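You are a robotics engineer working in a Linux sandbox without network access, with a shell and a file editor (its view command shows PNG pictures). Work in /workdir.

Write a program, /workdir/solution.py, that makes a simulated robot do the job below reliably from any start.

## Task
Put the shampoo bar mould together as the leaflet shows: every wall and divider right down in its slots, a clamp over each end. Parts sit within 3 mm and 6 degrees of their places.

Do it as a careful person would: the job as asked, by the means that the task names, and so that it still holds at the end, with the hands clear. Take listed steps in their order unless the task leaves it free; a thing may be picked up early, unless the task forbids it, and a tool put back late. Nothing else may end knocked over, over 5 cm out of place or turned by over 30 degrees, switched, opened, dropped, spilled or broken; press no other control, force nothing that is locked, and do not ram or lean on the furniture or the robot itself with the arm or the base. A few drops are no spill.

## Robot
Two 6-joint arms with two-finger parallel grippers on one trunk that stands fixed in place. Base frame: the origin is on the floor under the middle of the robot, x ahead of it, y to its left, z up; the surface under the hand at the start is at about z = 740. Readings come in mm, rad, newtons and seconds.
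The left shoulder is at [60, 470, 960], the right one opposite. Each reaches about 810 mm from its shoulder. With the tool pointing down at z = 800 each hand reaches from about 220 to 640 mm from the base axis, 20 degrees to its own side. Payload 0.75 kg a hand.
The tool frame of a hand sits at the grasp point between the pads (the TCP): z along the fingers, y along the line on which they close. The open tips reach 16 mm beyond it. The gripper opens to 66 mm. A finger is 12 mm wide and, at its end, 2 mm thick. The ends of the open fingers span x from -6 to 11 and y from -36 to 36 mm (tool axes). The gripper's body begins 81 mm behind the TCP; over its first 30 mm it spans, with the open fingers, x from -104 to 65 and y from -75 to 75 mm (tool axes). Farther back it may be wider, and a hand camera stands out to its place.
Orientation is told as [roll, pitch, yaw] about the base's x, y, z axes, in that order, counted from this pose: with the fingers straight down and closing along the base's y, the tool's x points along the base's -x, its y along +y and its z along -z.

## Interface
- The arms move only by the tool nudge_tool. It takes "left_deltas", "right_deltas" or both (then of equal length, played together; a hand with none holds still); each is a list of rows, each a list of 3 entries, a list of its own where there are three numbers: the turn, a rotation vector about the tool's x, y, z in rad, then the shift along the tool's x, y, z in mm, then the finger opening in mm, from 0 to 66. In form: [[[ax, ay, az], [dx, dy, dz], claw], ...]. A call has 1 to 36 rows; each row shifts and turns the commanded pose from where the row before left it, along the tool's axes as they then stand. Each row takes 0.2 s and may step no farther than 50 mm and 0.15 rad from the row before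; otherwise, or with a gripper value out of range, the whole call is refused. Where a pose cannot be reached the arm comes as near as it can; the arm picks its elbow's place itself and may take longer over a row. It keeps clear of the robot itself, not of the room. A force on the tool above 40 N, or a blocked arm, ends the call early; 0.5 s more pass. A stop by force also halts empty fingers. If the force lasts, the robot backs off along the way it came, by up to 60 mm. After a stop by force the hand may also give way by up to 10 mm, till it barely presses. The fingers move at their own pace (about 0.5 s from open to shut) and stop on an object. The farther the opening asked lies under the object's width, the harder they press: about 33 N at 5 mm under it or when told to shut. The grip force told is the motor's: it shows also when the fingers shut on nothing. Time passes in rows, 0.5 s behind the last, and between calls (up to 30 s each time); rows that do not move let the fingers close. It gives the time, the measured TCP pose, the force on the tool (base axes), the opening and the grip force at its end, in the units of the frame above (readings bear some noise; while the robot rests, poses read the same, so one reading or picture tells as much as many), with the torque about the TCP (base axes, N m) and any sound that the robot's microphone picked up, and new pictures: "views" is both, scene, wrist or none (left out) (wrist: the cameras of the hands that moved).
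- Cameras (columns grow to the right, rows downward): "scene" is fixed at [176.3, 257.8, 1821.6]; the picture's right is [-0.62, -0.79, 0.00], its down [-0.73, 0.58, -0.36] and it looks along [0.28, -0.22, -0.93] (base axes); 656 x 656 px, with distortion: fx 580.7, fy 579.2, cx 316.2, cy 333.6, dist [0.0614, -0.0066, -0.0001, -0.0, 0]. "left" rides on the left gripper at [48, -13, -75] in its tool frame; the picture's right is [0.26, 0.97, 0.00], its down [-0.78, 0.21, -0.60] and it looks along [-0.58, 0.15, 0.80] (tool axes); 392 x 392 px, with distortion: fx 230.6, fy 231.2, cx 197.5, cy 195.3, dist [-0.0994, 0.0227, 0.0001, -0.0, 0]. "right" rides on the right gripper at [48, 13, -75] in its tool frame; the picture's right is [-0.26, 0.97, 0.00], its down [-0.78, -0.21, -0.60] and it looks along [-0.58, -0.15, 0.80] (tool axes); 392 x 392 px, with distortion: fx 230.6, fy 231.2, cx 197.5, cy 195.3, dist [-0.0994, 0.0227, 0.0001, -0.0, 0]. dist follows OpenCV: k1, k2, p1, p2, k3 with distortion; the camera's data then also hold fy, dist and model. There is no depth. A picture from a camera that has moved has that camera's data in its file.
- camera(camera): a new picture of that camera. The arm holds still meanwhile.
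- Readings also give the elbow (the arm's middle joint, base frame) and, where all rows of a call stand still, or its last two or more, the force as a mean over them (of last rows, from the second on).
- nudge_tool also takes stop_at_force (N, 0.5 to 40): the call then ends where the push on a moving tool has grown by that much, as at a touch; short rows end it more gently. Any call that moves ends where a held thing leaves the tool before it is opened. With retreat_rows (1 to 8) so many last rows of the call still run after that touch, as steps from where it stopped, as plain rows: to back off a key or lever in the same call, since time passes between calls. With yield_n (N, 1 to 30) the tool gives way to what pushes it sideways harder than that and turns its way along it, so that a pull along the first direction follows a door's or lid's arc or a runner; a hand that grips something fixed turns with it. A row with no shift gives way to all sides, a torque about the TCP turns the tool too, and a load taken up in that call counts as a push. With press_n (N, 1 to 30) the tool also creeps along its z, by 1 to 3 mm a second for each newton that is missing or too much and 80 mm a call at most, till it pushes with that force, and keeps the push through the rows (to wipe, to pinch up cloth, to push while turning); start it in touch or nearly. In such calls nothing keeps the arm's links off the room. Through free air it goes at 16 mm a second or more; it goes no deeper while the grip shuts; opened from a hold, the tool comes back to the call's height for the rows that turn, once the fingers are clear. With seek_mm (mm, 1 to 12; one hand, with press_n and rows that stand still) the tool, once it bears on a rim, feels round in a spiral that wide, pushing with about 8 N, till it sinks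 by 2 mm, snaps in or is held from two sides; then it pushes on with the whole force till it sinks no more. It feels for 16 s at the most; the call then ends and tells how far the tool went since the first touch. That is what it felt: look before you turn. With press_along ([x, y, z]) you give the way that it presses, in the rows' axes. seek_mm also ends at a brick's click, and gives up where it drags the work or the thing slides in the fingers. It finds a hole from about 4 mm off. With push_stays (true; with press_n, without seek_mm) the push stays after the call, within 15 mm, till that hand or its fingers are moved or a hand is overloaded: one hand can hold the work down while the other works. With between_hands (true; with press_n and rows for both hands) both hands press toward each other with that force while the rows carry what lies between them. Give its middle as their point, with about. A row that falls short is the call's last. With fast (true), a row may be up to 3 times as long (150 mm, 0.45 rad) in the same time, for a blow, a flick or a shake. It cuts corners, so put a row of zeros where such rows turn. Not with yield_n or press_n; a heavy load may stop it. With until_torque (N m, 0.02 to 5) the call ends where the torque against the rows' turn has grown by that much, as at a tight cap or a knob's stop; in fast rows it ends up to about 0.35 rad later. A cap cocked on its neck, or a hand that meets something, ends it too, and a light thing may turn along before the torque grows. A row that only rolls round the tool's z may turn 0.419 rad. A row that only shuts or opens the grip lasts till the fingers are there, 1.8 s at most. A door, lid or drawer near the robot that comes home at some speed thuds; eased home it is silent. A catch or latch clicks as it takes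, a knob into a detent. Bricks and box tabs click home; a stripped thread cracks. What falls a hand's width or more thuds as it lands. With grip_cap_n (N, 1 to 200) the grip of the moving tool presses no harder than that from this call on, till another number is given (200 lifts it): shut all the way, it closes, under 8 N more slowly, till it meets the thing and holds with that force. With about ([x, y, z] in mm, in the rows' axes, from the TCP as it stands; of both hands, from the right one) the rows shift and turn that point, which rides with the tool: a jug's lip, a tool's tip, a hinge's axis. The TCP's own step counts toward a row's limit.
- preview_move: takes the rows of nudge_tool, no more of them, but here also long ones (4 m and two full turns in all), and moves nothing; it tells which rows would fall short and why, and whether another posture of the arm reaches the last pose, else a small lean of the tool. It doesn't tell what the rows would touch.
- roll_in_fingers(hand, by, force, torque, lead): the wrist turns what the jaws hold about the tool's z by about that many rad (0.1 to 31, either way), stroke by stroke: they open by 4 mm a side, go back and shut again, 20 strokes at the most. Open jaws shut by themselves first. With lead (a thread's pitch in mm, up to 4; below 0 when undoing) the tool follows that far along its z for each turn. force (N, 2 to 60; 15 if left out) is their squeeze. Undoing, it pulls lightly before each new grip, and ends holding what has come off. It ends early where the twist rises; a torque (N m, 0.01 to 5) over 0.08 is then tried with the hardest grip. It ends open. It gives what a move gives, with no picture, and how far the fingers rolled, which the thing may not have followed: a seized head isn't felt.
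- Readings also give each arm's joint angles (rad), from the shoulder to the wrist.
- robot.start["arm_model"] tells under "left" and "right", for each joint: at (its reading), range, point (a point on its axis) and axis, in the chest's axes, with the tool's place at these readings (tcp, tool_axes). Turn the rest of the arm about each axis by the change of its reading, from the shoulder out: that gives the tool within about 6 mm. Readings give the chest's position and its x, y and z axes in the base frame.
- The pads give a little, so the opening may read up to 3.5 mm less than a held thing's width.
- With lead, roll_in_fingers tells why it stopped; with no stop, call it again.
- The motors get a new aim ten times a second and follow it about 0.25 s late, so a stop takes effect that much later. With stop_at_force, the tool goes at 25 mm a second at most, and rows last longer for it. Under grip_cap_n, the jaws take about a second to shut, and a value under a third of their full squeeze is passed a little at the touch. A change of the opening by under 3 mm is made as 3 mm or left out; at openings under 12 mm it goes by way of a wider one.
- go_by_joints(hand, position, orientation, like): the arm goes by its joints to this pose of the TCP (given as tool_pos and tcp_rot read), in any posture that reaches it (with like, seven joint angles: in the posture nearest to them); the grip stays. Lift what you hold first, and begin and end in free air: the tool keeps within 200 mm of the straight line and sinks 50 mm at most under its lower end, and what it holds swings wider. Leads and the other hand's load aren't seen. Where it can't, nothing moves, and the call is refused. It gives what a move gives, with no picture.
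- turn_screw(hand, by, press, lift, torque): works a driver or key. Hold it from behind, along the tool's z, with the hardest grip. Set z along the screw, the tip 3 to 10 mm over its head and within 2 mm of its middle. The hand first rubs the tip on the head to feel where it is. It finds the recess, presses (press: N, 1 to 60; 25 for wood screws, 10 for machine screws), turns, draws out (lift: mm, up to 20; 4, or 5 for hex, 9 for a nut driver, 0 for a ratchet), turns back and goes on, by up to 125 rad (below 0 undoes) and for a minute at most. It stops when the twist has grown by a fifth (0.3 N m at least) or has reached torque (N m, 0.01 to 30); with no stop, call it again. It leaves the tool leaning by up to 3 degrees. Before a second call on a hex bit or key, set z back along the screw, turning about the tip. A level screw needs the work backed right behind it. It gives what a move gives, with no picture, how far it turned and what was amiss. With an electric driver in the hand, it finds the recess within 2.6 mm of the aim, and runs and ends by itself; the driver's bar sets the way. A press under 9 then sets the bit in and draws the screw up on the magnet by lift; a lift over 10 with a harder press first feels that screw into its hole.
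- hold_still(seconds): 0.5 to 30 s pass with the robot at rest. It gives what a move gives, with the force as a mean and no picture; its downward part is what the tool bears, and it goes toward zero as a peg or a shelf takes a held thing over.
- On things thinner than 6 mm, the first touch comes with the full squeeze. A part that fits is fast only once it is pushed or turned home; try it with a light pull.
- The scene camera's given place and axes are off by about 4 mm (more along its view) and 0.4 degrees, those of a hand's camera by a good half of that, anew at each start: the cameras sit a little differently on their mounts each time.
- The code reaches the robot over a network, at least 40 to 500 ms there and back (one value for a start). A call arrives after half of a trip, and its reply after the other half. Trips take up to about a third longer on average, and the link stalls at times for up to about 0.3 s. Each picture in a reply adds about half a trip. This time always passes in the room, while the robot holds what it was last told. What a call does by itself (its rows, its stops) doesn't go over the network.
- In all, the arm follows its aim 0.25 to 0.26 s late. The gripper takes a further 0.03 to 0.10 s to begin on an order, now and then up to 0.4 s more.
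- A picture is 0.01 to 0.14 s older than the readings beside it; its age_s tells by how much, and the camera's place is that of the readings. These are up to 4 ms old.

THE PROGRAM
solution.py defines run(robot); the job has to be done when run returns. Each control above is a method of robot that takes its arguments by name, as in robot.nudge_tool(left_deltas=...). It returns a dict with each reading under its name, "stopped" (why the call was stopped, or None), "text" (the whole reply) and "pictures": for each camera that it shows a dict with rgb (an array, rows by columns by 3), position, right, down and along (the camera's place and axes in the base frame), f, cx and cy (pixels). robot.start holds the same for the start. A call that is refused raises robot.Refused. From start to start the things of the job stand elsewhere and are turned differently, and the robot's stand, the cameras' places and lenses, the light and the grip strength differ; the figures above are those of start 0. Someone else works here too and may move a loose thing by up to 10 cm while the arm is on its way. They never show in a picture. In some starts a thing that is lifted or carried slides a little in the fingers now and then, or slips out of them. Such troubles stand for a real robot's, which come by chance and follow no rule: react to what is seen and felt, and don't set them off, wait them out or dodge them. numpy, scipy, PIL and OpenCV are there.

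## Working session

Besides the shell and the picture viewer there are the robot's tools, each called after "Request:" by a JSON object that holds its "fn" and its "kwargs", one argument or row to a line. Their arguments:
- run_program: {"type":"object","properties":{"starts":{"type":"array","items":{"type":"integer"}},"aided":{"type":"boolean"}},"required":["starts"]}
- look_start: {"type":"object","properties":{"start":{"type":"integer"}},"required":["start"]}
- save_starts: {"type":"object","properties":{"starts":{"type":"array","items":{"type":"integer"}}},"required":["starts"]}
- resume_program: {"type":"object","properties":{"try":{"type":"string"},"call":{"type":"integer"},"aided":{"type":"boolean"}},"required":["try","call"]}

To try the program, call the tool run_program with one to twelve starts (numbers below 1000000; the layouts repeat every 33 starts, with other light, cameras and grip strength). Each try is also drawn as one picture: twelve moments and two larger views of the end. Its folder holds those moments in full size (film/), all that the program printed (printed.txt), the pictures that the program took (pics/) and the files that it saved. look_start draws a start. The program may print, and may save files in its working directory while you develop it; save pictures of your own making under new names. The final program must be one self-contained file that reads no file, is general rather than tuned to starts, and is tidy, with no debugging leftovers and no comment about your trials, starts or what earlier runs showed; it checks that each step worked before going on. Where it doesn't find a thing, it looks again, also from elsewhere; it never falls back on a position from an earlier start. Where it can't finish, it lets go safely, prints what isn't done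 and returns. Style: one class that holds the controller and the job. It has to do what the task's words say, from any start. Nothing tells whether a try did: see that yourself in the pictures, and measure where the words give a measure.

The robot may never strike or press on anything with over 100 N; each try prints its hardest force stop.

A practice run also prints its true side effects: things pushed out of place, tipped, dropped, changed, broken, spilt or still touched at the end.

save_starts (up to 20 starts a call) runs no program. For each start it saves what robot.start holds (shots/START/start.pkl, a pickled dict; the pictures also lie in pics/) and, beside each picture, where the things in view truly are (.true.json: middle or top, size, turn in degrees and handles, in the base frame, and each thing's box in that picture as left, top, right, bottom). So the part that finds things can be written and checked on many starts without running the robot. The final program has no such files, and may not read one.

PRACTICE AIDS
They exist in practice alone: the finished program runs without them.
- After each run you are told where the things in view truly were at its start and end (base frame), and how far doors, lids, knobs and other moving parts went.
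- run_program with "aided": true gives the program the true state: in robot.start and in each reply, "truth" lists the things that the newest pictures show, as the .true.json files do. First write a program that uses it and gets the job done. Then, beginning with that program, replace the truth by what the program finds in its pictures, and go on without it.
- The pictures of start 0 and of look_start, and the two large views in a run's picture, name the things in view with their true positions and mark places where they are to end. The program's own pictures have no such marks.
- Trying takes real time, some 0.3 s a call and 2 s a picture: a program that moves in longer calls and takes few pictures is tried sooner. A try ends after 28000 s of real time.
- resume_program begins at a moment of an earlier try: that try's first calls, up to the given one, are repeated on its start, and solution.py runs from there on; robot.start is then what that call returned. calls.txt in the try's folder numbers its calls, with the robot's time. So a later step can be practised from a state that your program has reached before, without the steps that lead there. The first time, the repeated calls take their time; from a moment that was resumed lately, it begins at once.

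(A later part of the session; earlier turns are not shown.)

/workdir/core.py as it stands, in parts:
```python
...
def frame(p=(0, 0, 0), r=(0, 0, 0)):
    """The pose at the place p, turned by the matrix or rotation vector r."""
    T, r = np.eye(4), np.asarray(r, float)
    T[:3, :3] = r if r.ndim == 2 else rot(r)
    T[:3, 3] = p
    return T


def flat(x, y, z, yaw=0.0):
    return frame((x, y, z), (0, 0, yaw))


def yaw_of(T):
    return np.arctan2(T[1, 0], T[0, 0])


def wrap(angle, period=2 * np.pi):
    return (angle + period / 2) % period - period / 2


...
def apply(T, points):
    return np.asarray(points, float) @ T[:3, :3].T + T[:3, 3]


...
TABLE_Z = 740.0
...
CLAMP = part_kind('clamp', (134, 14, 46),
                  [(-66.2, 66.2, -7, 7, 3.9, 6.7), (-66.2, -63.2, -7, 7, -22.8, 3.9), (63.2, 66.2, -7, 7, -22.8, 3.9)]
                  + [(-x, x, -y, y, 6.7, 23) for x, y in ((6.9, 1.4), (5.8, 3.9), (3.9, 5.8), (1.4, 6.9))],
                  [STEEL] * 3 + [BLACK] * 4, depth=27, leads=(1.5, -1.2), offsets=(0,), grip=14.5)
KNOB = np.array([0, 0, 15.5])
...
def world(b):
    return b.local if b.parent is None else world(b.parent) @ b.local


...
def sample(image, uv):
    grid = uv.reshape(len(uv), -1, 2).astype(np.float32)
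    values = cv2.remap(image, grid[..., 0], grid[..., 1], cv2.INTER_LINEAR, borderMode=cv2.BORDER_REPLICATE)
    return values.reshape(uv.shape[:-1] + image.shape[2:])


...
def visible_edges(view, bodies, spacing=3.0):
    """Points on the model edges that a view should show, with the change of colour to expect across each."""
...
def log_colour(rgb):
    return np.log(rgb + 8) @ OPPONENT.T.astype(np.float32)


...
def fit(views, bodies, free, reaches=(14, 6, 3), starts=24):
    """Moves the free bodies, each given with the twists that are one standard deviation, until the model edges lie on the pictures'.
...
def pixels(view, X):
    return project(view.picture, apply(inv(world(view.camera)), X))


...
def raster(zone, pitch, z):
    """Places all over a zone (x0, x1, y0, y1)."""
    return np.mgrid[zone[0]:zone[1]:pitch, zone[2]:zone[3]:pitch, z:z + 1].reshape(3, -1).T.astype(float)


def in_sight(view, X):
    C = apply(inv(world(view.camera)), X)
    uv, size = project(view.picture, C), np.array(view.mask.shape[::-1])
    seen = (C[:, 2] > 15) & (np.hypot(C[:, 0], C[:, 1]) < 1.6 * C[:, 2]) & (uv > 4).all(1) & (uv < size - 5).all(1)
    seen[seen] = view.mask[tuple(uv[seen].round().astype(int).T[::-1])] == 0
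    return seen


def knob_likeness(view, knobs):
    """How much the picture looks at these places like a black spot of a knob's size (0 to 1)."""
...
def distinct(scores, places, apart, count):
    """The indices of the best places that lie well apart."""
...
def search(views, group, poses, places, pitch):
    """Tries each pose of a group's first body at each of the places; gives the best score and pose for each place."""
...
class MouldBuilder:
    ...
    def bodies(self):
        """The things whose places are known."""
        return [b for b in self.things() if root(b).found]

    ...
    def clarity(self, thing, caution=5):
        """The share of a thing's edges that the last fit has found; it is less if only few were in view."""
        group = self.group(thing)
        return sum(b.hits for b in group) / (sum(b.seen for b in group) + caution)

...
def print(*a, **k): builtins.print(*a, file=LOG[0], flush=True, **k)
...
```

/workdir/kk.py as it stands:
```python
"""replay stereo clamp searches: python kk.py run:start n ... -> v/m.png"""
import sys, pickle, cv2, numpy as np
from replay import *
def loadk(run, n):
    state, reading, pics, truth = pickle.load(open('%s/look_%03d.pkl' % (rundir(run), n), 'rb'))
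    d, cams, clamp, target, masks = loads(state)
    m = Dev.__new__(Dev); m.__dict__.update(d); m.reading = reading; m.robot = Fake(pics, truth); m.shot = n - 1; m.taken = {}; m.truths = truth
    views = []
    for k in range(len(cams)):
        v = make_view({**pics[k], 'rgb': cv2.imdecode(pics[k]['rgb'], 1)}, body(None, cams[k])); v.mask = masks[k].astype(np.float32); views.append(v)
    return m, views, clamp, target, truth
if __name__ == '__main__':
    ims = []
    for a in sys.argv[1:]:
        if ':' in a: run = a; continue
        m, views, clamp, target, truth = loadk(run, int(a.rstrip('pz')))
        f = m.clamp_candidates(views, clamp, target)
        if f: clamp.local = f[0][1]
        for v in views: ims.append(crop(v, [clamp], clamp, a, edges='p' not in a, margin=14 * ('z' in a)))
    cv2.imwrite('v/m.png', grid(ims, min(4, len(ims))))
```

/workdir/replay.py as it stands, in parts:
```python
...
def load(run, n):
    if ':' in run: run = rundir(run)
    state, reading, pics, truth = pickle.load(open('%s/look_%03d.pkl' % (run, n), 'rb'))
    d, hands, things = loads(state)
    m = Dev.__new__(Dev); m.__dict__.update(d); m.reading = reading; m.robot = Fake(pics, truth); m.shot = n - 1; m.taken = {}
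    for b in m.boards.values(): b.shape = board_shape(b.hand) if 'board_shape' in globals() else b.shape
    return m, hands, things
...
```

View /workdir/v/m.png

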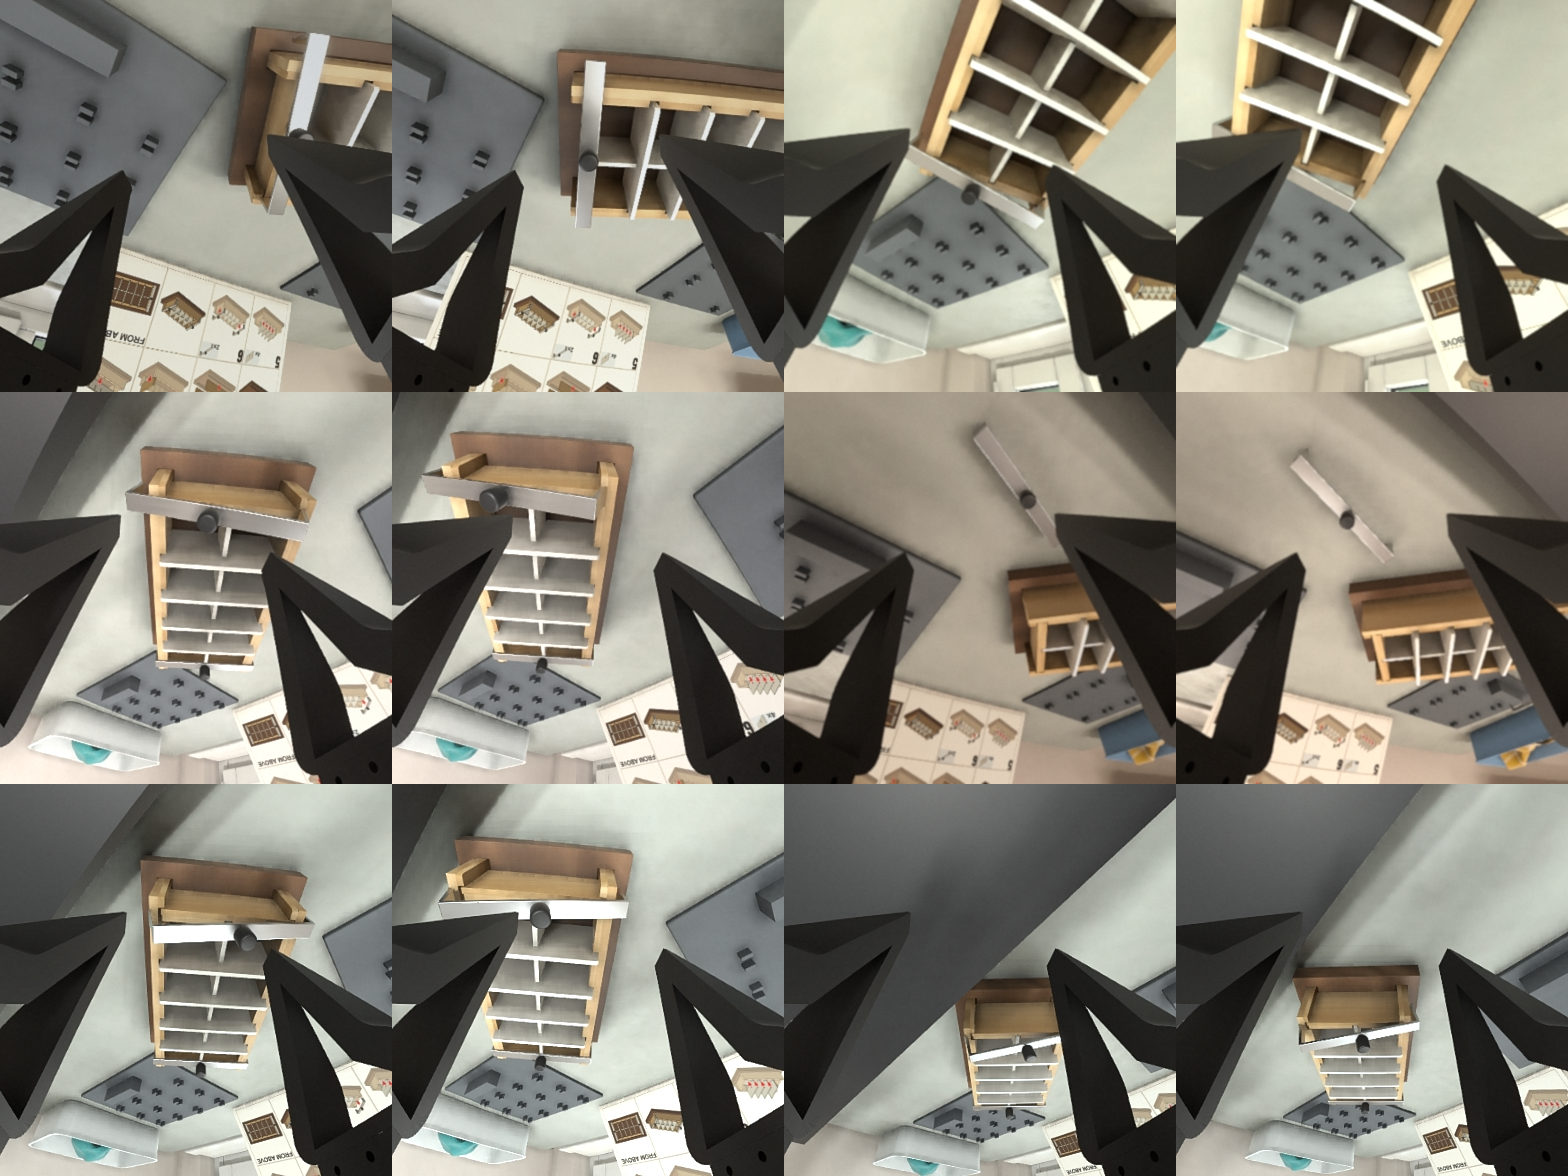

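```bash
cd /workdir && cat > t20.py <<'EOF'
from kk import *
for run,n in (('27:104',94),('27:110',125),('27:129',98),('27:129',114),('27:129',140)):
    m, views, clamp, target, truth = loadk(run,n)
    t=min([t for t in truth if t['name']=='mould clamp'],key=lambda t:np.linalg.norm(np.array(t['centre'])-world(clamp)[:3,3]))
    near = [b for b in m.bodies() if np.linalg.norm(world(b)[:3, 3] - target) < 300]
    best=[]
    for s in (1,-1):
        clamp.local=flat(*t['centre'],np.radians(t['yaw']))@frame(r=(0,s*np.radians(t.get('tilt',0)),0))
        for _ in range(2): fit(views, near + [clamp], [(clamp, np.diag([4, 4, 4, 0.04, 0.08, 0.08]))], (14,8, 4, 3), 24)
        best.append((m.clarity(clamp,30),clamp.local,clamp.hits,clamp.seen))
    b=max(best,key=lambda b:b[0]); T=b[1]; knob=apply(T,KNOB)
    print(run,n,'true merit %.2f %d/%d'%(b[0],b[2],b[3]),T[:3,3]-t['centre'],'knob',knob, 'like',[knob_likeness(v,knob[None]) for v in views])
    x,y,_=target
    knobs=np.vstack([raster((x - 150, x + 150, y - 150, y + 150), 4, TABLE_Z + z) for z in range(7, 115, 8)])
    odds=np.prod([knob_likeness(v,knobs) for v in views],0)
    knobs = knobs[np.argsort(-odds)[:min(2000, (odds > 0.2).sum())]]
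    print('   mean',knobs.mean(0),'nearest %.0f'%np.linalg.norm(knobs-knob,axis=1).min())
    print('   own score %.2f'%search(views,[clamp],[frame(r=T[:3,:3])@frame(-KNOB)],knob+np.zeros((1,3)),4)[0][0], 'among %.2f'%search(views,[clamp],[frame(r=T[:3,:3])@frame(-KNOB)],np.vstack([knob,knobs]),4)[0][0])
    for roll,pitch in ((0,0),(0,.3)):
        poses = [frame(r=Rotation.from_euler('xyz', (roll, pitch, yaw)).as_matrix()) @ frame(-KNOB) for yaw in np.arange(0, 2 * np.pi if roll or pitch else np.pi, 0.08)]
        scores, bs = search(views, [clamp], poses, knobs, 4)
        print('   ',roll,pitch,[('%.2f d%.0f y%.0f'%(scores[k],np.linalg.norm(knobs[k]-knob),np.degrees(wrap(yaw_of(bs[k])-yaw_of(T),np.pi)))) for k in distinct(scores,knobs,12,4)])
EOF
python t20.py
```

```text
27:104 94 true merit 0.82 335/380 [ 2.2 -1.1  0.1] knob [416.3 -48.6 836.2] like [array([0.], dtype=float32), array([0.5], dtype=float32)]
   mean [ 468.7 -126.2  775.1] nearest 19
   own score 0.92 among 1.00
    0 0 ['0.94 d96 y-60', '0.89 d69 y-37', '0.86 d118 y-65', '0.86 d88 y-65']
    0 0.3 ['0.97 d96 y-66', '0.92 d118 y-60', '0.92 d201 y-24', '0.91 d76 y-66']
27:110 125 true merit 0.78 401/485 [-2.9  2.9 -2.2] knob [275.2  65.4 834. ] like [array([0.6], dtype=float32), array([0.6], dtype=float32)]
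   mean [335.5  46.9 794.9] nearest 2
   own score 0.86 among 0.84
    0 0 ['1.18 d206 y-4', '1.16 d194 y-4', '1.07 d208 y-42', '1.03 d182 y-4']
    0 0.3 ['1.27 d205 y-89', '1.21 d214 y45', '1.16 d194 y27', '1.12 d188 y-89']
27:129 98 true merit 0.84 289/313 [5.7 2.7 0.8] knob [ 290.  -204.6  779.3] like [array([0.9], dtype=float32), array([1.], dtype=float32)]
   mean [ 373.3 -179.4  792.7] nearest 1
   own score 1.16 among 1.03
    0 0 ['1.03 d135 y-9', '1.03 d173 y-13', '1.00 d163 y-13', '1.00 d157 y9']
    0 0.3 ['1.07 d170 y8', '1.06 d150 y4', '1.05 d144 y4', '1.05 d162 y5']
27:129 114 true merit 0.79 401/478 [8.8 3.3 2.3] knob [293.4  85.  839.3] like [array([0.6], dtype=float32), array([0.6], dtype=float32)]
   mean [333.6  49.4 790.5] nearest 4
   own score 0.92 among 0.93
    0 0 ['1.08 d181 y84', '1.03 d137 y-8', '1.02 d187 y-12', '1.01 d199 y-12']
    0 0.3 ['1.13 d184 y-88', '1.09 d187 y28', '1.07 d175 y23', '1.06 d108 y46']
27:129 140 true merit 0.84 415/466 [ 9.2  0.8 -0.7] knob [274.3  65.8 836.4] like [array([0.7], dtype=float32), array([0.5], dtype=float32)]
   mean [329.3  45.  794.2] nearest 2
   own score 0.89 among 0.92
    0 0 ['1.15 d192 y-8', '1.13 d201 y-8', '1.04 d183 y83', '1.01 d141 y1']
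    0 0.3 ['1.23 d197 y-89', '1.13 d186 y-89', '1.12 d201 y27', '1.06 d141 y-13']
```

```bash
cd /workdir && for s in 117 118 125; do echo "#### $s"; grep -E "!!|DROP|    K|== stand|centre|== end|Not done" runs/027_start$s/log.txt | sed 's/ #.*//' | awk '/    K/{k++; if(k>3) next} !/    K/{k=0} {print}' | cut -c1-120 | head -24; done
```

```text
#### 117
    K6 at [444 324] [0.85 0.63] abs [2.1 -2.2 1.5] dyaw -0 tilt 90 up [-0.02 1.00 0.01] 3s
    K9 at [382 -399] [0.87 0.00] abs [2.0 0.8 -0.3] dyaw -1 tilt 0 up [-0.01 0.01 1.00] 1s
  !! NOT IN1 long near [-3.0 -0.5 50.0] far [-3.0 -3.4 49.8] F [-2 3 10]
== DROP right [406 -79 878] on base [104 -12 138]
  !! SETBACK the right arm was stopped on its way t 687.6 L 80 l w 65.9 z 947 r w 0.0 z 902
    K84 at [331 -79] [0.49 0.44] abs [-72.6 153.4 46.0] dyaw -27 tilt 90 up [-0.60 0.80 0.01] 21s
    K87 at [433 -175] [0.80 0.70] abs [2.7 -2.9 -6.3] dyaw -1 tilt 90 up [0.09 0.99 -0.04] 4s
== stand up right
  !! thud 884.5
== DROP right [294 -198 878] on base [117 -174 138]
  !! SETBACK the right arm was stopped on its way t 886.1 L 94 l w 65.9 z 936 r w 0.0 z 902
    K98 at [300 -216] [0.44 0.43] abs [80.9 137.6 36.8] dyaw -48 tilt 0 up [-0.52 0.85 0.05] 17s
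    K101 at [267 -129] [0.61 0.52] abs [60.7 213.1 33.2] dyaw -1 tilt 0 up [0.52 0.85 0.06] 25s
    K104 at [192 -199] [0.63 0.57] abs [43.9 165.2 60.2] dyaw -79 tilt 0 up [-0.34 0.94 0.09] 12s
  centre1  near [-0.6 -0.7 1.2] far [-0.6 0.1 1.0] F [1 1 9]
== stand up left
  !! stop left [286 257 763] t 1132.0 ): the force on the tool passed its limit at 55 N  []
== DROP left [275 83 880] on base [-107 -1 140]
  !! SETBACK the left arm was stopped on its way t 1221.9 L 127 l w 0.0 z 906 r w 65.9 z 1007
    K131 at [311 41] [0.50 0.41] abs [-2.1 -29.6 1.8] dyaw 77 tilt 0 up [0.55 0.83 0.05] 38s
    K134 at [275 -16] [0.42 0.40] abs [51.3 -20.4 -50.2] dyaw 50 tilt 180 up [0.05 1.00 0.00] 26s
    K137 at [273 81] [0.50 0.49] abs [-4.3 24.4 22.9] dyaw 83 tilt 0 up [-0.39 0.92 -0.05] 23s
  !! SETBACK the clamp is not to be found t 1525.6 L 158 l w 65.9 z 969 r w 65.9 z 907
    K162 at [314 41] [0.51 0.48] abs [27.6 -17.0 1.6] dyaw -88 tilt 0 up [-0.26 0.97 -0.03] 34s
#### 118
    K6 at [475 290] [0.64 0.60] abs [9.6 -1.4 -17.2] dyaw -6 tilt 11 up [-0.46 -0.04 0.89] 16s
    K9 at [442 239] [0.87 0.59] abs [-0.3 -0.7 1.0] dyaw 1 tilt 11 up [-0.15 -0.10 0.98] 2s
    K12 at [437 -326] [0.82 0.59] abs [1.0 4.6 -1.3] dyaw -1 tilt 10 up [0.11 -0.12 0.99] 2s
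== DROP right [414 -78 864] on base [107 -2 124]
  !! SETBACK the clamp has slipped out of the fingers t 697.8 L 83 l w 65.6 z 985 r w 0.0 z 880
    K87 at [424 -99] [0.38 0.34] abs [-29.8 14.7 -8.8] dyaw -41 tilt 0 up [0.00 1.00 0.01] 21s
    K90 at [385 -39] [0.39 0.35] abs [-18.8 51.3 -19.7] dyaw -0 tilt 0 up [-0.10 0.99 -0.08] 30s
    K93 at [312 -83] [0.49 0.44] abs [-48.6 91.1 -21.8] dyaw 34 tilt 0 up [-0.64 0.75 -0.14] 22s
== DROP right [408 -81 851] on base [103 -7 111]
  !! SETBACK the clamp has slipped out of the fingers t 963.9 L 109 l w 65.6 z 981 r w 0.0 z 875
    K113 at [396 -87] [0.40 0.35] abs [-4.8 42.0 -41.7] dyaw 2 tilt 180 up [0.03 1.00 0.02] 22s
    K116 at [408 -18] [0.56 0.48] abs [-14.6 28.6 -37.9] dyaw 3 tilt 180 up [-0.19 0.98 -0.10] 33s
    K119 at [306 -82] [0.52 0.50] abs [-26.6 127.8 -53.7] dyaw 32 tilt 180 up [-0.05 0.01 1.00] 25s
  !! SETBACK the clamp is not to be found t 1258.0 L 137 l w 65.6 z 912 r w 65.9 z 970
    K141 at [396 -84] [0.40 0.39] abs [14.2 56.2 -53.1] dyaw 1 tilt 180 up [0.01 0.02 1.00] 26s
    K144 at [408 -18] [0.63 0.62] abs [-5.0 36.3 -34.3] dyaw 1 tilt 180 up [-0.02 0.99 -0.11] 32s
    K147 at [306 -82] [0.48 0.47] abs [-28.7 117.3 -54.0] dyaw 54 tilt 180 up [-0.62 0.17 0.77] 23s
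  !! SETBACK the clamp is not to be found t 1565.0 L 165 l w 65.6 z 908 r w 65.9 z 970
    K169 at [396 -84] [0.36 0.32] abs [-16.7 35.0 -28.0] dyaw -3 tilt 180 up [-0.59 0.81 0.01] 26s
    K172 at [408 -18] [0.67 0.40] abs [-4.0 35.7 -39.8] dyaw 2 tilt 180 up [-0.05 0.99 -0.11] 28s
    K175 at [306 -82] [0.49 0.47] abs [-32.1 113.5 -50.7] dyaw 48 tilt 180 up [-0.67 0.14 0.73] 26s
  !! SETBACK the clamp is not to be found t 1867.6 L 193 l w 65.6 z 907 r w 65.9 z 969
    K197 at [396 -84] [0.39 0.28] abs [-9.2 31.7 -35.5] dyaw -1 tilt 180 up [-0.55 0.83 0.03] 25s
    K200 at [405 -15] [0.69 0.47] abs [-3.4 35.9 -43.4] dyaw -2 tilt 180 up [0.27 0.96 -0.11] 33s
#### 125
    K6 at [374 421] [0.85] abs [2.2 1.0 1.5] dyaw 1 tilt 0 up [0.02 0.02 1.00] 1s
    K9 at [366 -213] [0.85 0.43] abs [-1.0 5.9 -1.7] dyaw -1 tilt 0 up [-0.01 0.02 1.00] 2s
== DROP right [407 -55 880] on base [117 -28 140]
  !! SETBACK the right arm was stopped on its way t 654.2 L 82 l w 65.7 z 984 r w 0.0 z 904
    K86 at [413 -121] [0.89 0.77] abs [2.4 5.4 -2.1] dyaw -0 tilt 71 up [0.00 0.96 0.27] 4s
== stand up right
  !! thud 763.6
== DROP right [325 -169 878] on base [149 -165 138]
  !! SETBACK the right arm was stopped on its way t 765.1 L 91 l w 65.7 z 945 r w 0.0 z 902
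    K95 at [310 -175] [0.84 0.44] abs [-0.1 8.2 -0.3] dyaw -1 tilt 90 up [-0.00 1.00 -0.00] 5s
== stand up right
  !! SETBACK the clamp is not where it was t 896.3 L 100 l w 65.7 z 977 r w 65.4 z 887
    K104 at [281 -178] [0.55 0.53] abs [75.7 160.6 75.0] dyaw 52 tilt 0 up [-0.06 1.00 0.03] 20s
    K107 at [218 -223] [0.87 0.57] abs [-2.1 6.3 0.0] dyaw 0 tilt 0 up [0.00 -0.01 1.00] 1s
  centre1  near [0.8 -0.4 -0.8] far [0.8 0.5 0.8] F [9 11 -1]
== DROP left [281 126 851] on base [-105 -8 111]
  !! SETBACK the clamp has slipped out of the fingers t 1043.4 L 119 l w 0.0 z 872 r w 66.0 z 973
    K123 at [311 126] [0.55 0.54] abs [-27.6 21.3 23.9] dyaw 44 tilt 0 up [0.53 0.85 -0.05] 27s
    K126 at [299 60] [0.47 0.46] abs [20.9 2.4 -0.2] dyaw -65 tilt 0 up [-0.59 0.81 -0.02] 32s
    K129 at [180 124] [0.47 0.46] abs [-10.2 -48.5 -58.5] dyaw 88 tilt 13 up [0.38 0.92 -0.06] 12s
== DROP left [298 69 881] on base [-51 -30 141]
  !! SETBACK the left arm was stopped on its way t 1300.1 L 144 l w 0.0 z 903 r w 66.0 z 971
    K148 at [232 6] [0.45 0.40] abs [-61.0 -101.3 9.3] dyaw 83 tilt 0 up [0.57 0.82 0.00] 21s
    K151 at [298 60] [0.51 0.47] abs [87.0 98.5 45.5] dyaw 57 tilt 157 up [-0.03 1.00 -0.03] 35s
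```

```bash
cd /workdir && cat > t21.py <<'EOF'
# collect K samples with their true poses
from kk import *
import re
out=[]
for d in sorted(glob.glob('runs/02[67]_start*')):
    run='%d:%s'%(int(d[5:8]),d.split('start')[1]); k=0; ns=[]
    for l in open(d+'/log.txt'):
        if l.startswith('    K'):
            k+=1
            if k<=5: ns.append(int(l.split()[0][1:]))
        elif 'DROP' in l: k=0
    for n in ns:
        m, views, clamp, target, truth = loadk(run,n)
        ts=[t for t in truth if t['name']=='mould clamp' and not any(p.found and p is not clamp and p.shape is CLAMP.shape and np.linalg.norm(world(p)[:3,3]-t['centre'])<25 for p in m.parts)]
        if not ts: continue
        t=min(ts,key=lambda t:np.linalg.norm(np.array(t['centre'])-target))
        if np.abs(np.array(t['centre'])-target)[:2].max()>150: continue
        near = [b for b in m.bodies() if np.linalg.norm(world(b)[:3, 3] - target) < 300]
        best=[]; tilt=np.radians(t.get('tilt',0))
        for s in (1,-1):
            clamp.local=flat(*t['centre'],np.radians(t['yaw']))@frame(r=(0,s*tilt,0) if tilt<1 else (s*np.pi/2,0,0))
            for _ in range(2): fit(views, near + [clamp], [(clamp, np.diag([4, 4, 4, 0.04, 0.08, 0.08]))], (12,6,3), 24)
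            best.append((m.clarity(clamp,30),clamp.local))
        b=max(best,key=lambda b:b[0]); out.append((run,n,b[0],b[1]))
pickle.dump(out,open('ktrue.pkl','wb'))
print(len(out),' '.join('%s/%d:%.2f'%o[:3] for o in out))
EOF
python t21.py
```

```text
87 26:1/6:0.85 26:1/9:0.82 26:18/9:0.86 26:18/12:0.82 26:9/6:0.86 26:9/9:0.88 26:9/12:0.83 26:9/15:0.79 26:9/18:0.85 27:104/6:0.75 27:104/9:0.84 27:104/87:0.83 27:104/94:0.80 27:104/97:0.75 27:104/100:0.84 27:104/103:0.71 27:104/106:0.69 27:104/128:0.78 27:104/145:0.67 27:110/6:0.83 27:110/9:0.85 27:110/85:0.84 27:110/92:0.84 27:110/110:0.80 27:110/125:0.76 27:110/128:0.87 27:110/131:0.69 27:110/134:0.72 27:110/137:0.82 27:117/6:0.85 27:117/9:0.88 27:117/84:0.85 27:117/87:0.87 27:117/98:0.85 27:117/101:0.86 27:117/104:0.85 27:117/107:0.75 27:117/110:0.79 27:117/131:0.43 27:117/134:0.44 27:117/137:0.50 27:117/140:0.58 27:117/143:0.50 27:118/6:0.86 27:118/9:0.86 27:118/12:0.83 27:118/87:0.82 27:118/90:0.77 27:118/93:0.76 27:118/96:0.51 27:118/99:0.79 27:118/113:0.43 27:118/116:0.35 27:118/119:0.38 27:118/122:0.37 27:118/125:0.35 27:125/6:0.85 27:125/9:0.87 27:125/86:0.89 27:125/95:0.85 27:125/104:0.86 27:125/107:0.88 27:125/123:0.84 27:125/126:0.86 27:125/129:0.70 27:125/132:0.73 27:125/135:0.83 27:125/148:0.54 27:125/151:0.47 27:125/154:0.53 27:125/157:0.61 27:129/6:0.82 27:129/9:0.81 27:129/12:0.83 27:129/87:0.81 27:129/98:0.83 27:129/101:0.76 27:129/114:0.79 27:129/117:0.75 27:129/120:0.75 27:129/123:0.82 27:129/126:0.65 27:129/140:0.84 27:129/143:0.75 27:129/146:0.69 27:129/149:0.70 27:129/152:0.81
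```

```bash
cd /workdir && cat > t22.py <<'EOF'
from kk import *
S=[o for o in pickle.load(open('ktrue.pkl','rb')) if o[2]>=.73]
res=[]
for run,n,merit,T in S[int(sys.argv[1])::2]:
    m, views, clamp, target, truth = loadk(run,n)
    x,y,_=target; knob=apply(T,KNOB)
    knobs=np.vstack([raster((x - 150, x + 150, y - 150, y + 150), 4, TABLE_Z + z) for z in range(7, 115, 8)])
    L=[np.where(in_sight(v,knobs),knob_likeness(v,knobs),np.nan) for v in views]
    odds=np.nan_to_num(L[0],nan=.4)*np.nan_to_num(L[1],nan=.4)
    k=np.argsort(-odds)[:min(3000, (odds > 0.2).sum())]; knobs=knobs[k]; odds=odds[k]
    roll=0 if T[2,2]>.7 else np.pi/2
    pitch=abs(np.arcsin(T[2,0])); pitch=0 if pitch<.16 else .3
    poses = [frame(r=Rotation.from_euler('xyz', (roll, pitch, yaw)).as_matrix()) @ frame(-KNOB) for yaw in np.arange(0, 2 * np.pi if roll or pitch else np.pi, 0.08)]
    scores, bs = search(views, [clamp], poses, knobs, 4)
    good=(np.linalg.norm(knobs-knob,axis=1)<14)&(np.abs(wrap(np.array([yaw_of(b) for b in bs])-yaw_of(T),np.pi))<.2)
    res.append((run,n,knobs,odds,scores,good,target,roll,pitch,[world(v.camera)[:3,3] for v in views]))
pickle.dump(res,open('kres%s.pkl'%sys.argv[1],'wb'))
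EOF
python t22.py 0 & python t22.py 1; wait; cat > t23.py <<'EOF'
from kk import *
R=pickle.load(open('kres0.pkl','rb'))+pickle.load(open('kres1.pkl','rb'))
def rank(f,apart=12):
    o=[]
    for r in R:
        run,n,knobs,odds,scores,good,target,roll,pitch,cams=r
        d=np.linalg.norm((knobs-target)[:,:2],axis=1)
        ks=distinct(f(scores,odds,d),knobs,apart,30)
        o.append(next((i for i,k in enumerate(ks) if good[k]),99))
    return np.array(o)
print(len(R),'with any good',sum(r[5].any() for r in R))
for name,f in dict(plain=lambda s,o,d:s, odds=lambda s,o,d:s*o, sq=lambda s,o,d:s*o**.5, q=lambda s,o,d:s*o**.25, sqd=lambda s,o,d:s*o**.5*np.exp(-.5*(d/200)**2), sqd2=lambda s,o,d:s*o**.5*np.exp(-.5*(d/130)**2),qd=lambda s,o,d:s*o**.25*np.exp(-.5*(d/200)**2)).items():
  for apart in (12,20):
    o=rank(f,apart); print(name,apart,[(o<k).sum() for k in (1,2,4,8,16,30)])
o=rank(lambda s,o,d:s*o**.5*np.exp(-.5*(d/200)**2),20)
print([(r[0],r[1],k) for r,k in zip(R,o) if k>3])
EOF
python t23.py
```

```text
63 with any good 62
plain 12 [np.int64(29), np.int64(29), np.int64(32), np.int64(33), np.int64(38), np.int64(43)]
plain 20 [np.int64(29), np.int64(30), np.int64(34), np.int64(38), np.int64(42), np.int64(43)]
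odds 12 [np.int64(28), np.int64(28), np.int64(31), np.int64(37), np.int64(41), np.int64(46)]
odds 20 [np.int64(28), np.int64(30), np.int64(34), np.int64(40), np.int64(43), np.int64(47)]
sq 12 [np.int64(30), np.int64(32), np.int64(34), np.int64(36), np.int64(44), np.int64(47)]
sq 20 [np.int64(30), np.int64(33), np.int64(35), np.int64(39), np.int64(44), np.int64(45)]
q 12 [np.int64(29), np.int64(33), np.int64(33), np.int64(38), np.int64(45), np.int64(46)]
q 20 [np.int64(29), np.int64(33), np.int64(36), np.int64(40), np.int64(43), np.int64(44)]
sqd 12 [np.int64(30), np.int64(32), np.int64(34), np.int64(41), np.int64(47), np.int64(47)]
sqd 20 [np.int64(30), np.int64(33), np.int64(37), np.int64(42), np.int64(44), np.int64(44)]
sqd2 12 [np.int64(32), np.int64(33), np.int64(37), np.int64(40), np.int64(46), np.int64(47)]
sqd2 20 [np.int64(32), np.int64(33), np.int64(39), np.int64(40), np.int64(44), np.int64(44)]
qd 12 [np.int64(32), np.int64(35), np.int64(36), np.int64(41), np.int64(45), np.int64(46)]
qd 20 [np.int64(32), np.int64(36), np.int64(38), np.int64(42), np.int64(43), np.int64(43)]
[('27:104', 94, np.int64(8)), ('27:104', 100, np.int64(99)), ('27:110', 85, np.int64(4)), ('27:110', 128, np.int64(99)), ('27:117', 110, np.int64(99)), ('27:118', 9, np.int64(5)), ('27:118', 87, np.int64(6)), ('27:118', 93, np.int64(99)), ('27:125', 123, np.int64(99)), ('27:129', 6, np.int64(99)), ('27:129', 120, np.int64(11)), ('27:129', 140, np.int64(99)), ('27:129', 152, np.int64(99)), ('27:104', 97, np.int64(99)), ('27:110', 9, np.int64(99)), ('27:110', 125, np.int64(99)), ('27:110', 137, np.int64(99)), ('27:117', 101, np.int64(5)), ('27:118', 6, np.int64(5)), ('27:118', 12, np.int64(99)), ('27:118', 99, np.int64(99)), ('27:125', 126, np.int64(99)), ('27:125', 135, np.int64(99)), ('27:129',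 117, np.int64(99)), ('27:129', 123, np.int64(99)), ('27:129', 143, np.int64(99))]
```

```bash
cd /workdir && cat > t24.py <<'EOF'
from kk import *
import time
def grain(view, blur=1.5, eps=.06):
    colour = cv2.GaussianBlur(log_colour(view.image), (0, 0), .7)
    gy, gx = np.gradient(colour, axis=(0, 1))
    D = np.dstack([(gx * gx - gy * gy).sum(2), 2 * (gx * gy).sum(2)]) / ((gx * gx + gy * gy).sum(2, keepdims=True) + eps ** 2)
    D *= cv2.copyMakeBorder(1 - view.mask[1:-1, 1:-1], 1, 1, 1, 1, cv2.BORDER_CONSTANT, value=0)[..., None]
    return cv2.GaussianBlur(D, (0, 0), blur)
def osearch(views, poses, places, blur, eps):
    S = CLAMP.shape; k = np.flatnonzero(S.points[:, 2] < 7)[::9]
    scores = np.zeros((len(poses), len(places)))
    for view in views:
        D = grain(view, blur, eps)
        for n, T in enumerate(poses):
            X = apply(T, S.points[k])[:, None] + places
            uv = pixels(view, X); t = pixels(view, X + (S.along[k] @ T[:3, :3].T)[:, None]) - uv
            d = sample(D, uv)
            scores[n] += ((d[..., 0] * (t[..., 1] ** 2 - t[..., 0] ** 2) - 2 * d[..., 1] * t[..., 0] * t[..., 1]) / ((t * t).sum(2) + 1e-2)).mean(0)
    return scores.max(0), [poses[k] for k in scores.argmax(0)]
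if __name__=='__main__':
  S={o[:2]:o[3] for o in pickle.load(open('ktrue.pkl','rb'))}
  R=pickle.load(open('kres0.pkl','rb'))+pickle.load(open('kres1.pkl','rb'))
  res=[]; t0=time.time()
  for run,n,knobs,odds,scores,good,target,roll,pitch,cams in R:
    m, views, clamp, target, truth = loadk(run,n); T=S[run,n]; knob=apply(T,KNOB)
    poses = [frame(r=Rotation.from_euler('xyz', (roll, pitch, yaw)).as_matrix()) @ frame(-KNOB) for yaw in np.arange(0, 2 * np.pi if roll or pitch else np.pi, 0.08)]
    scores, bs = osearch(views, poses, knobs, float(sys.argv[1]), float(sys.argv[2]))
    good=(np.linalg.norm(knobs-knob,axis=1)<18)&(np.abs(wrap(np.array([yaw_of(b) for b in bs])-yaw_of(T),np.pi))<.2)
    res.append((run,n,knobs,odds,scores,good,target,roll,pitch,cams))
  pickle.dump(res,open('kres_%s_%s.pkl'%tuple(sys.argv[1:3]),'wb')); print(time.time()-t0)
EOF
cat > t23.py <<'EOF'
from kk import *
for fn in sys.argv[1:]:
  R=pickle.load(open(fn,'rb'))
  def rank(f,apart=12):
    o=[]
    for r in R:
        run,n,knobs,odds,scores,good,target,roll,pitch,cams=r
        d=np.linalg.norm((knobs-target)[:,:2],axis=1)
        ks=distinct(f(scores,odds,d),knobs,apart,30)
        o.append(next((i for i,k in enumerate(ks) if good[k]),99))
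    return np.array(o)
  print(fn,len(R),'with any good',sum(r[5].any() for r in R))
  for name,f in dict(plain=lambda s,o,d:s, odds=lambda s,o,d:s*o, sq=lambda s,o,d:s*o**.5, sqd=lambda s,o,d:s*o**.5*np.exp(-.5*(d/200)**2)).items():
    o=rank(f,15); print('  ',name,[int((o<k).sum()) for k in (1,2,4,8,16,30)])
  o=rank(lambda s,o,d:s*o**.5,15)
  print(' '.join('%s/%d:%d'%(r[0],r[1],k) for r,k in zip(R,o) if k>3))
EOF
python t24.py 1.5 .06 & python t24.py 1.5 .025; wait; python t23.py kres_1.5_.06.pkl kres_1.5_.025.pkl
```

```text
93.05253100395203
95.9704065322876
kres_1.5_.06.pkl 63 with any good 62
   plain [32, 37, 45, 53, 55, 60]
   odds [36, 41, 47, 50, 55, 58]
   sq [39, 44, 49, 52, 57, 61]
   sqd [40, 46, 51, 53, 57, 61]
27:104/100:11 27:110/128:20 27:117/104:5 27:117/110:23 27:129/152:7 27:110/137:10 27:117/107:10 27:118/6:26 27:118/99:99 27:125/126:25 27:125/135:99 27:129/117:8 27:129/123:5 27:129/143:12
kres_1.5_.025.pkl 63 with any good 62
   plain [34, 41, 44, 49, 57, 59]
   odds [36, 38, 46, 50, 53, 58]
   sq [39, 44, 48, 52, 57, 60]
   sqd [42, 46, 50, 53, 57, 61]
27:104/100:13 27:110/128:20 27:117/110:18 27:125/123:5 27:129/152:9 27:104/97:5 27:110/137:9 27:117/107:7 27:118/6:24 27:118/99:99 27:125/126:99 27:125/135:99 27:129/117:8 27:129/123:5 27:129/143:13
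```

```bash
cd /workdir && python - <<'EOF'
s=open('t24.py').read()
s=s.replace("def grain(view, blur=1.5, eps=.06):","def grain(view, near, blur=1.5, eps=.06):")
s=s.replace("    return cv2.GaussianBlur(D, (0, 0), blur)","""    if int(sys.argv[3]):
        for u in visible_edges(view, near, 1).uv.round().astype(int).tolist(): cv2.circle(D, u, int(sys.argv[3]), (0, 0), -1)
    return cv2.GaussianBlur(D, (0, 0), blur)""")
s=s.replace("def osearch(views, poses","def osearch(views, near, poses").replace("grain(view, blur, eps)","grain(view, near, blur, eps)")
s=s.replace("osearch(views, poses, knobs,","osearch(views, [b for b in m.bodies() if np.linalg.norm(world(b)[:3, 3] - target) < 300], poses, knobs,")
s=s.replace("'kres_%s_%s.pkl'%tuple(sys.argv[1:3])","'kres_%s_%s_%s.pkl'%tuple(sys.argv[1:4])")
open('t24.py','w').write(s)
EOF
python t24.py 1.5 .04 2 & python t24.py 1.1 .04 3; wait; python t23.py kres_1.5_.04_2.pkl kres_1.1_.04_3.pkl
```

```text
119.98816704750061
122.35322046279907
kres_1.5_.04_2.pkl 63 with any good 62
   plain [49, 53, 54, 58, 59, 62]
   odds [45, 50, 55, 58, 58, 61]
   sq [52, 55, 58, 59, 60, 62]
   sqd [52, 58, 59, 60, 61, 62]
27:104/100:21 27:118/93:6 27:125/132:12 27:118/99:99 27:125/135:25
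kres_1.1_.04_3.pkl 63 with any good 62
   plain [48, 52, 55, 56, 58, 61]
   odds [45, 48, 51, 57, 57, 59]
   sq [48, 53, 56, 59, 60, 60]
   sqd [50, 53, 58, 59, 60, 61]
27:104/100:99 27:118/93:7 27:125/132:15 27:118/99:99 27:125/126:6 27:125/135:99 27:129/123:7
```

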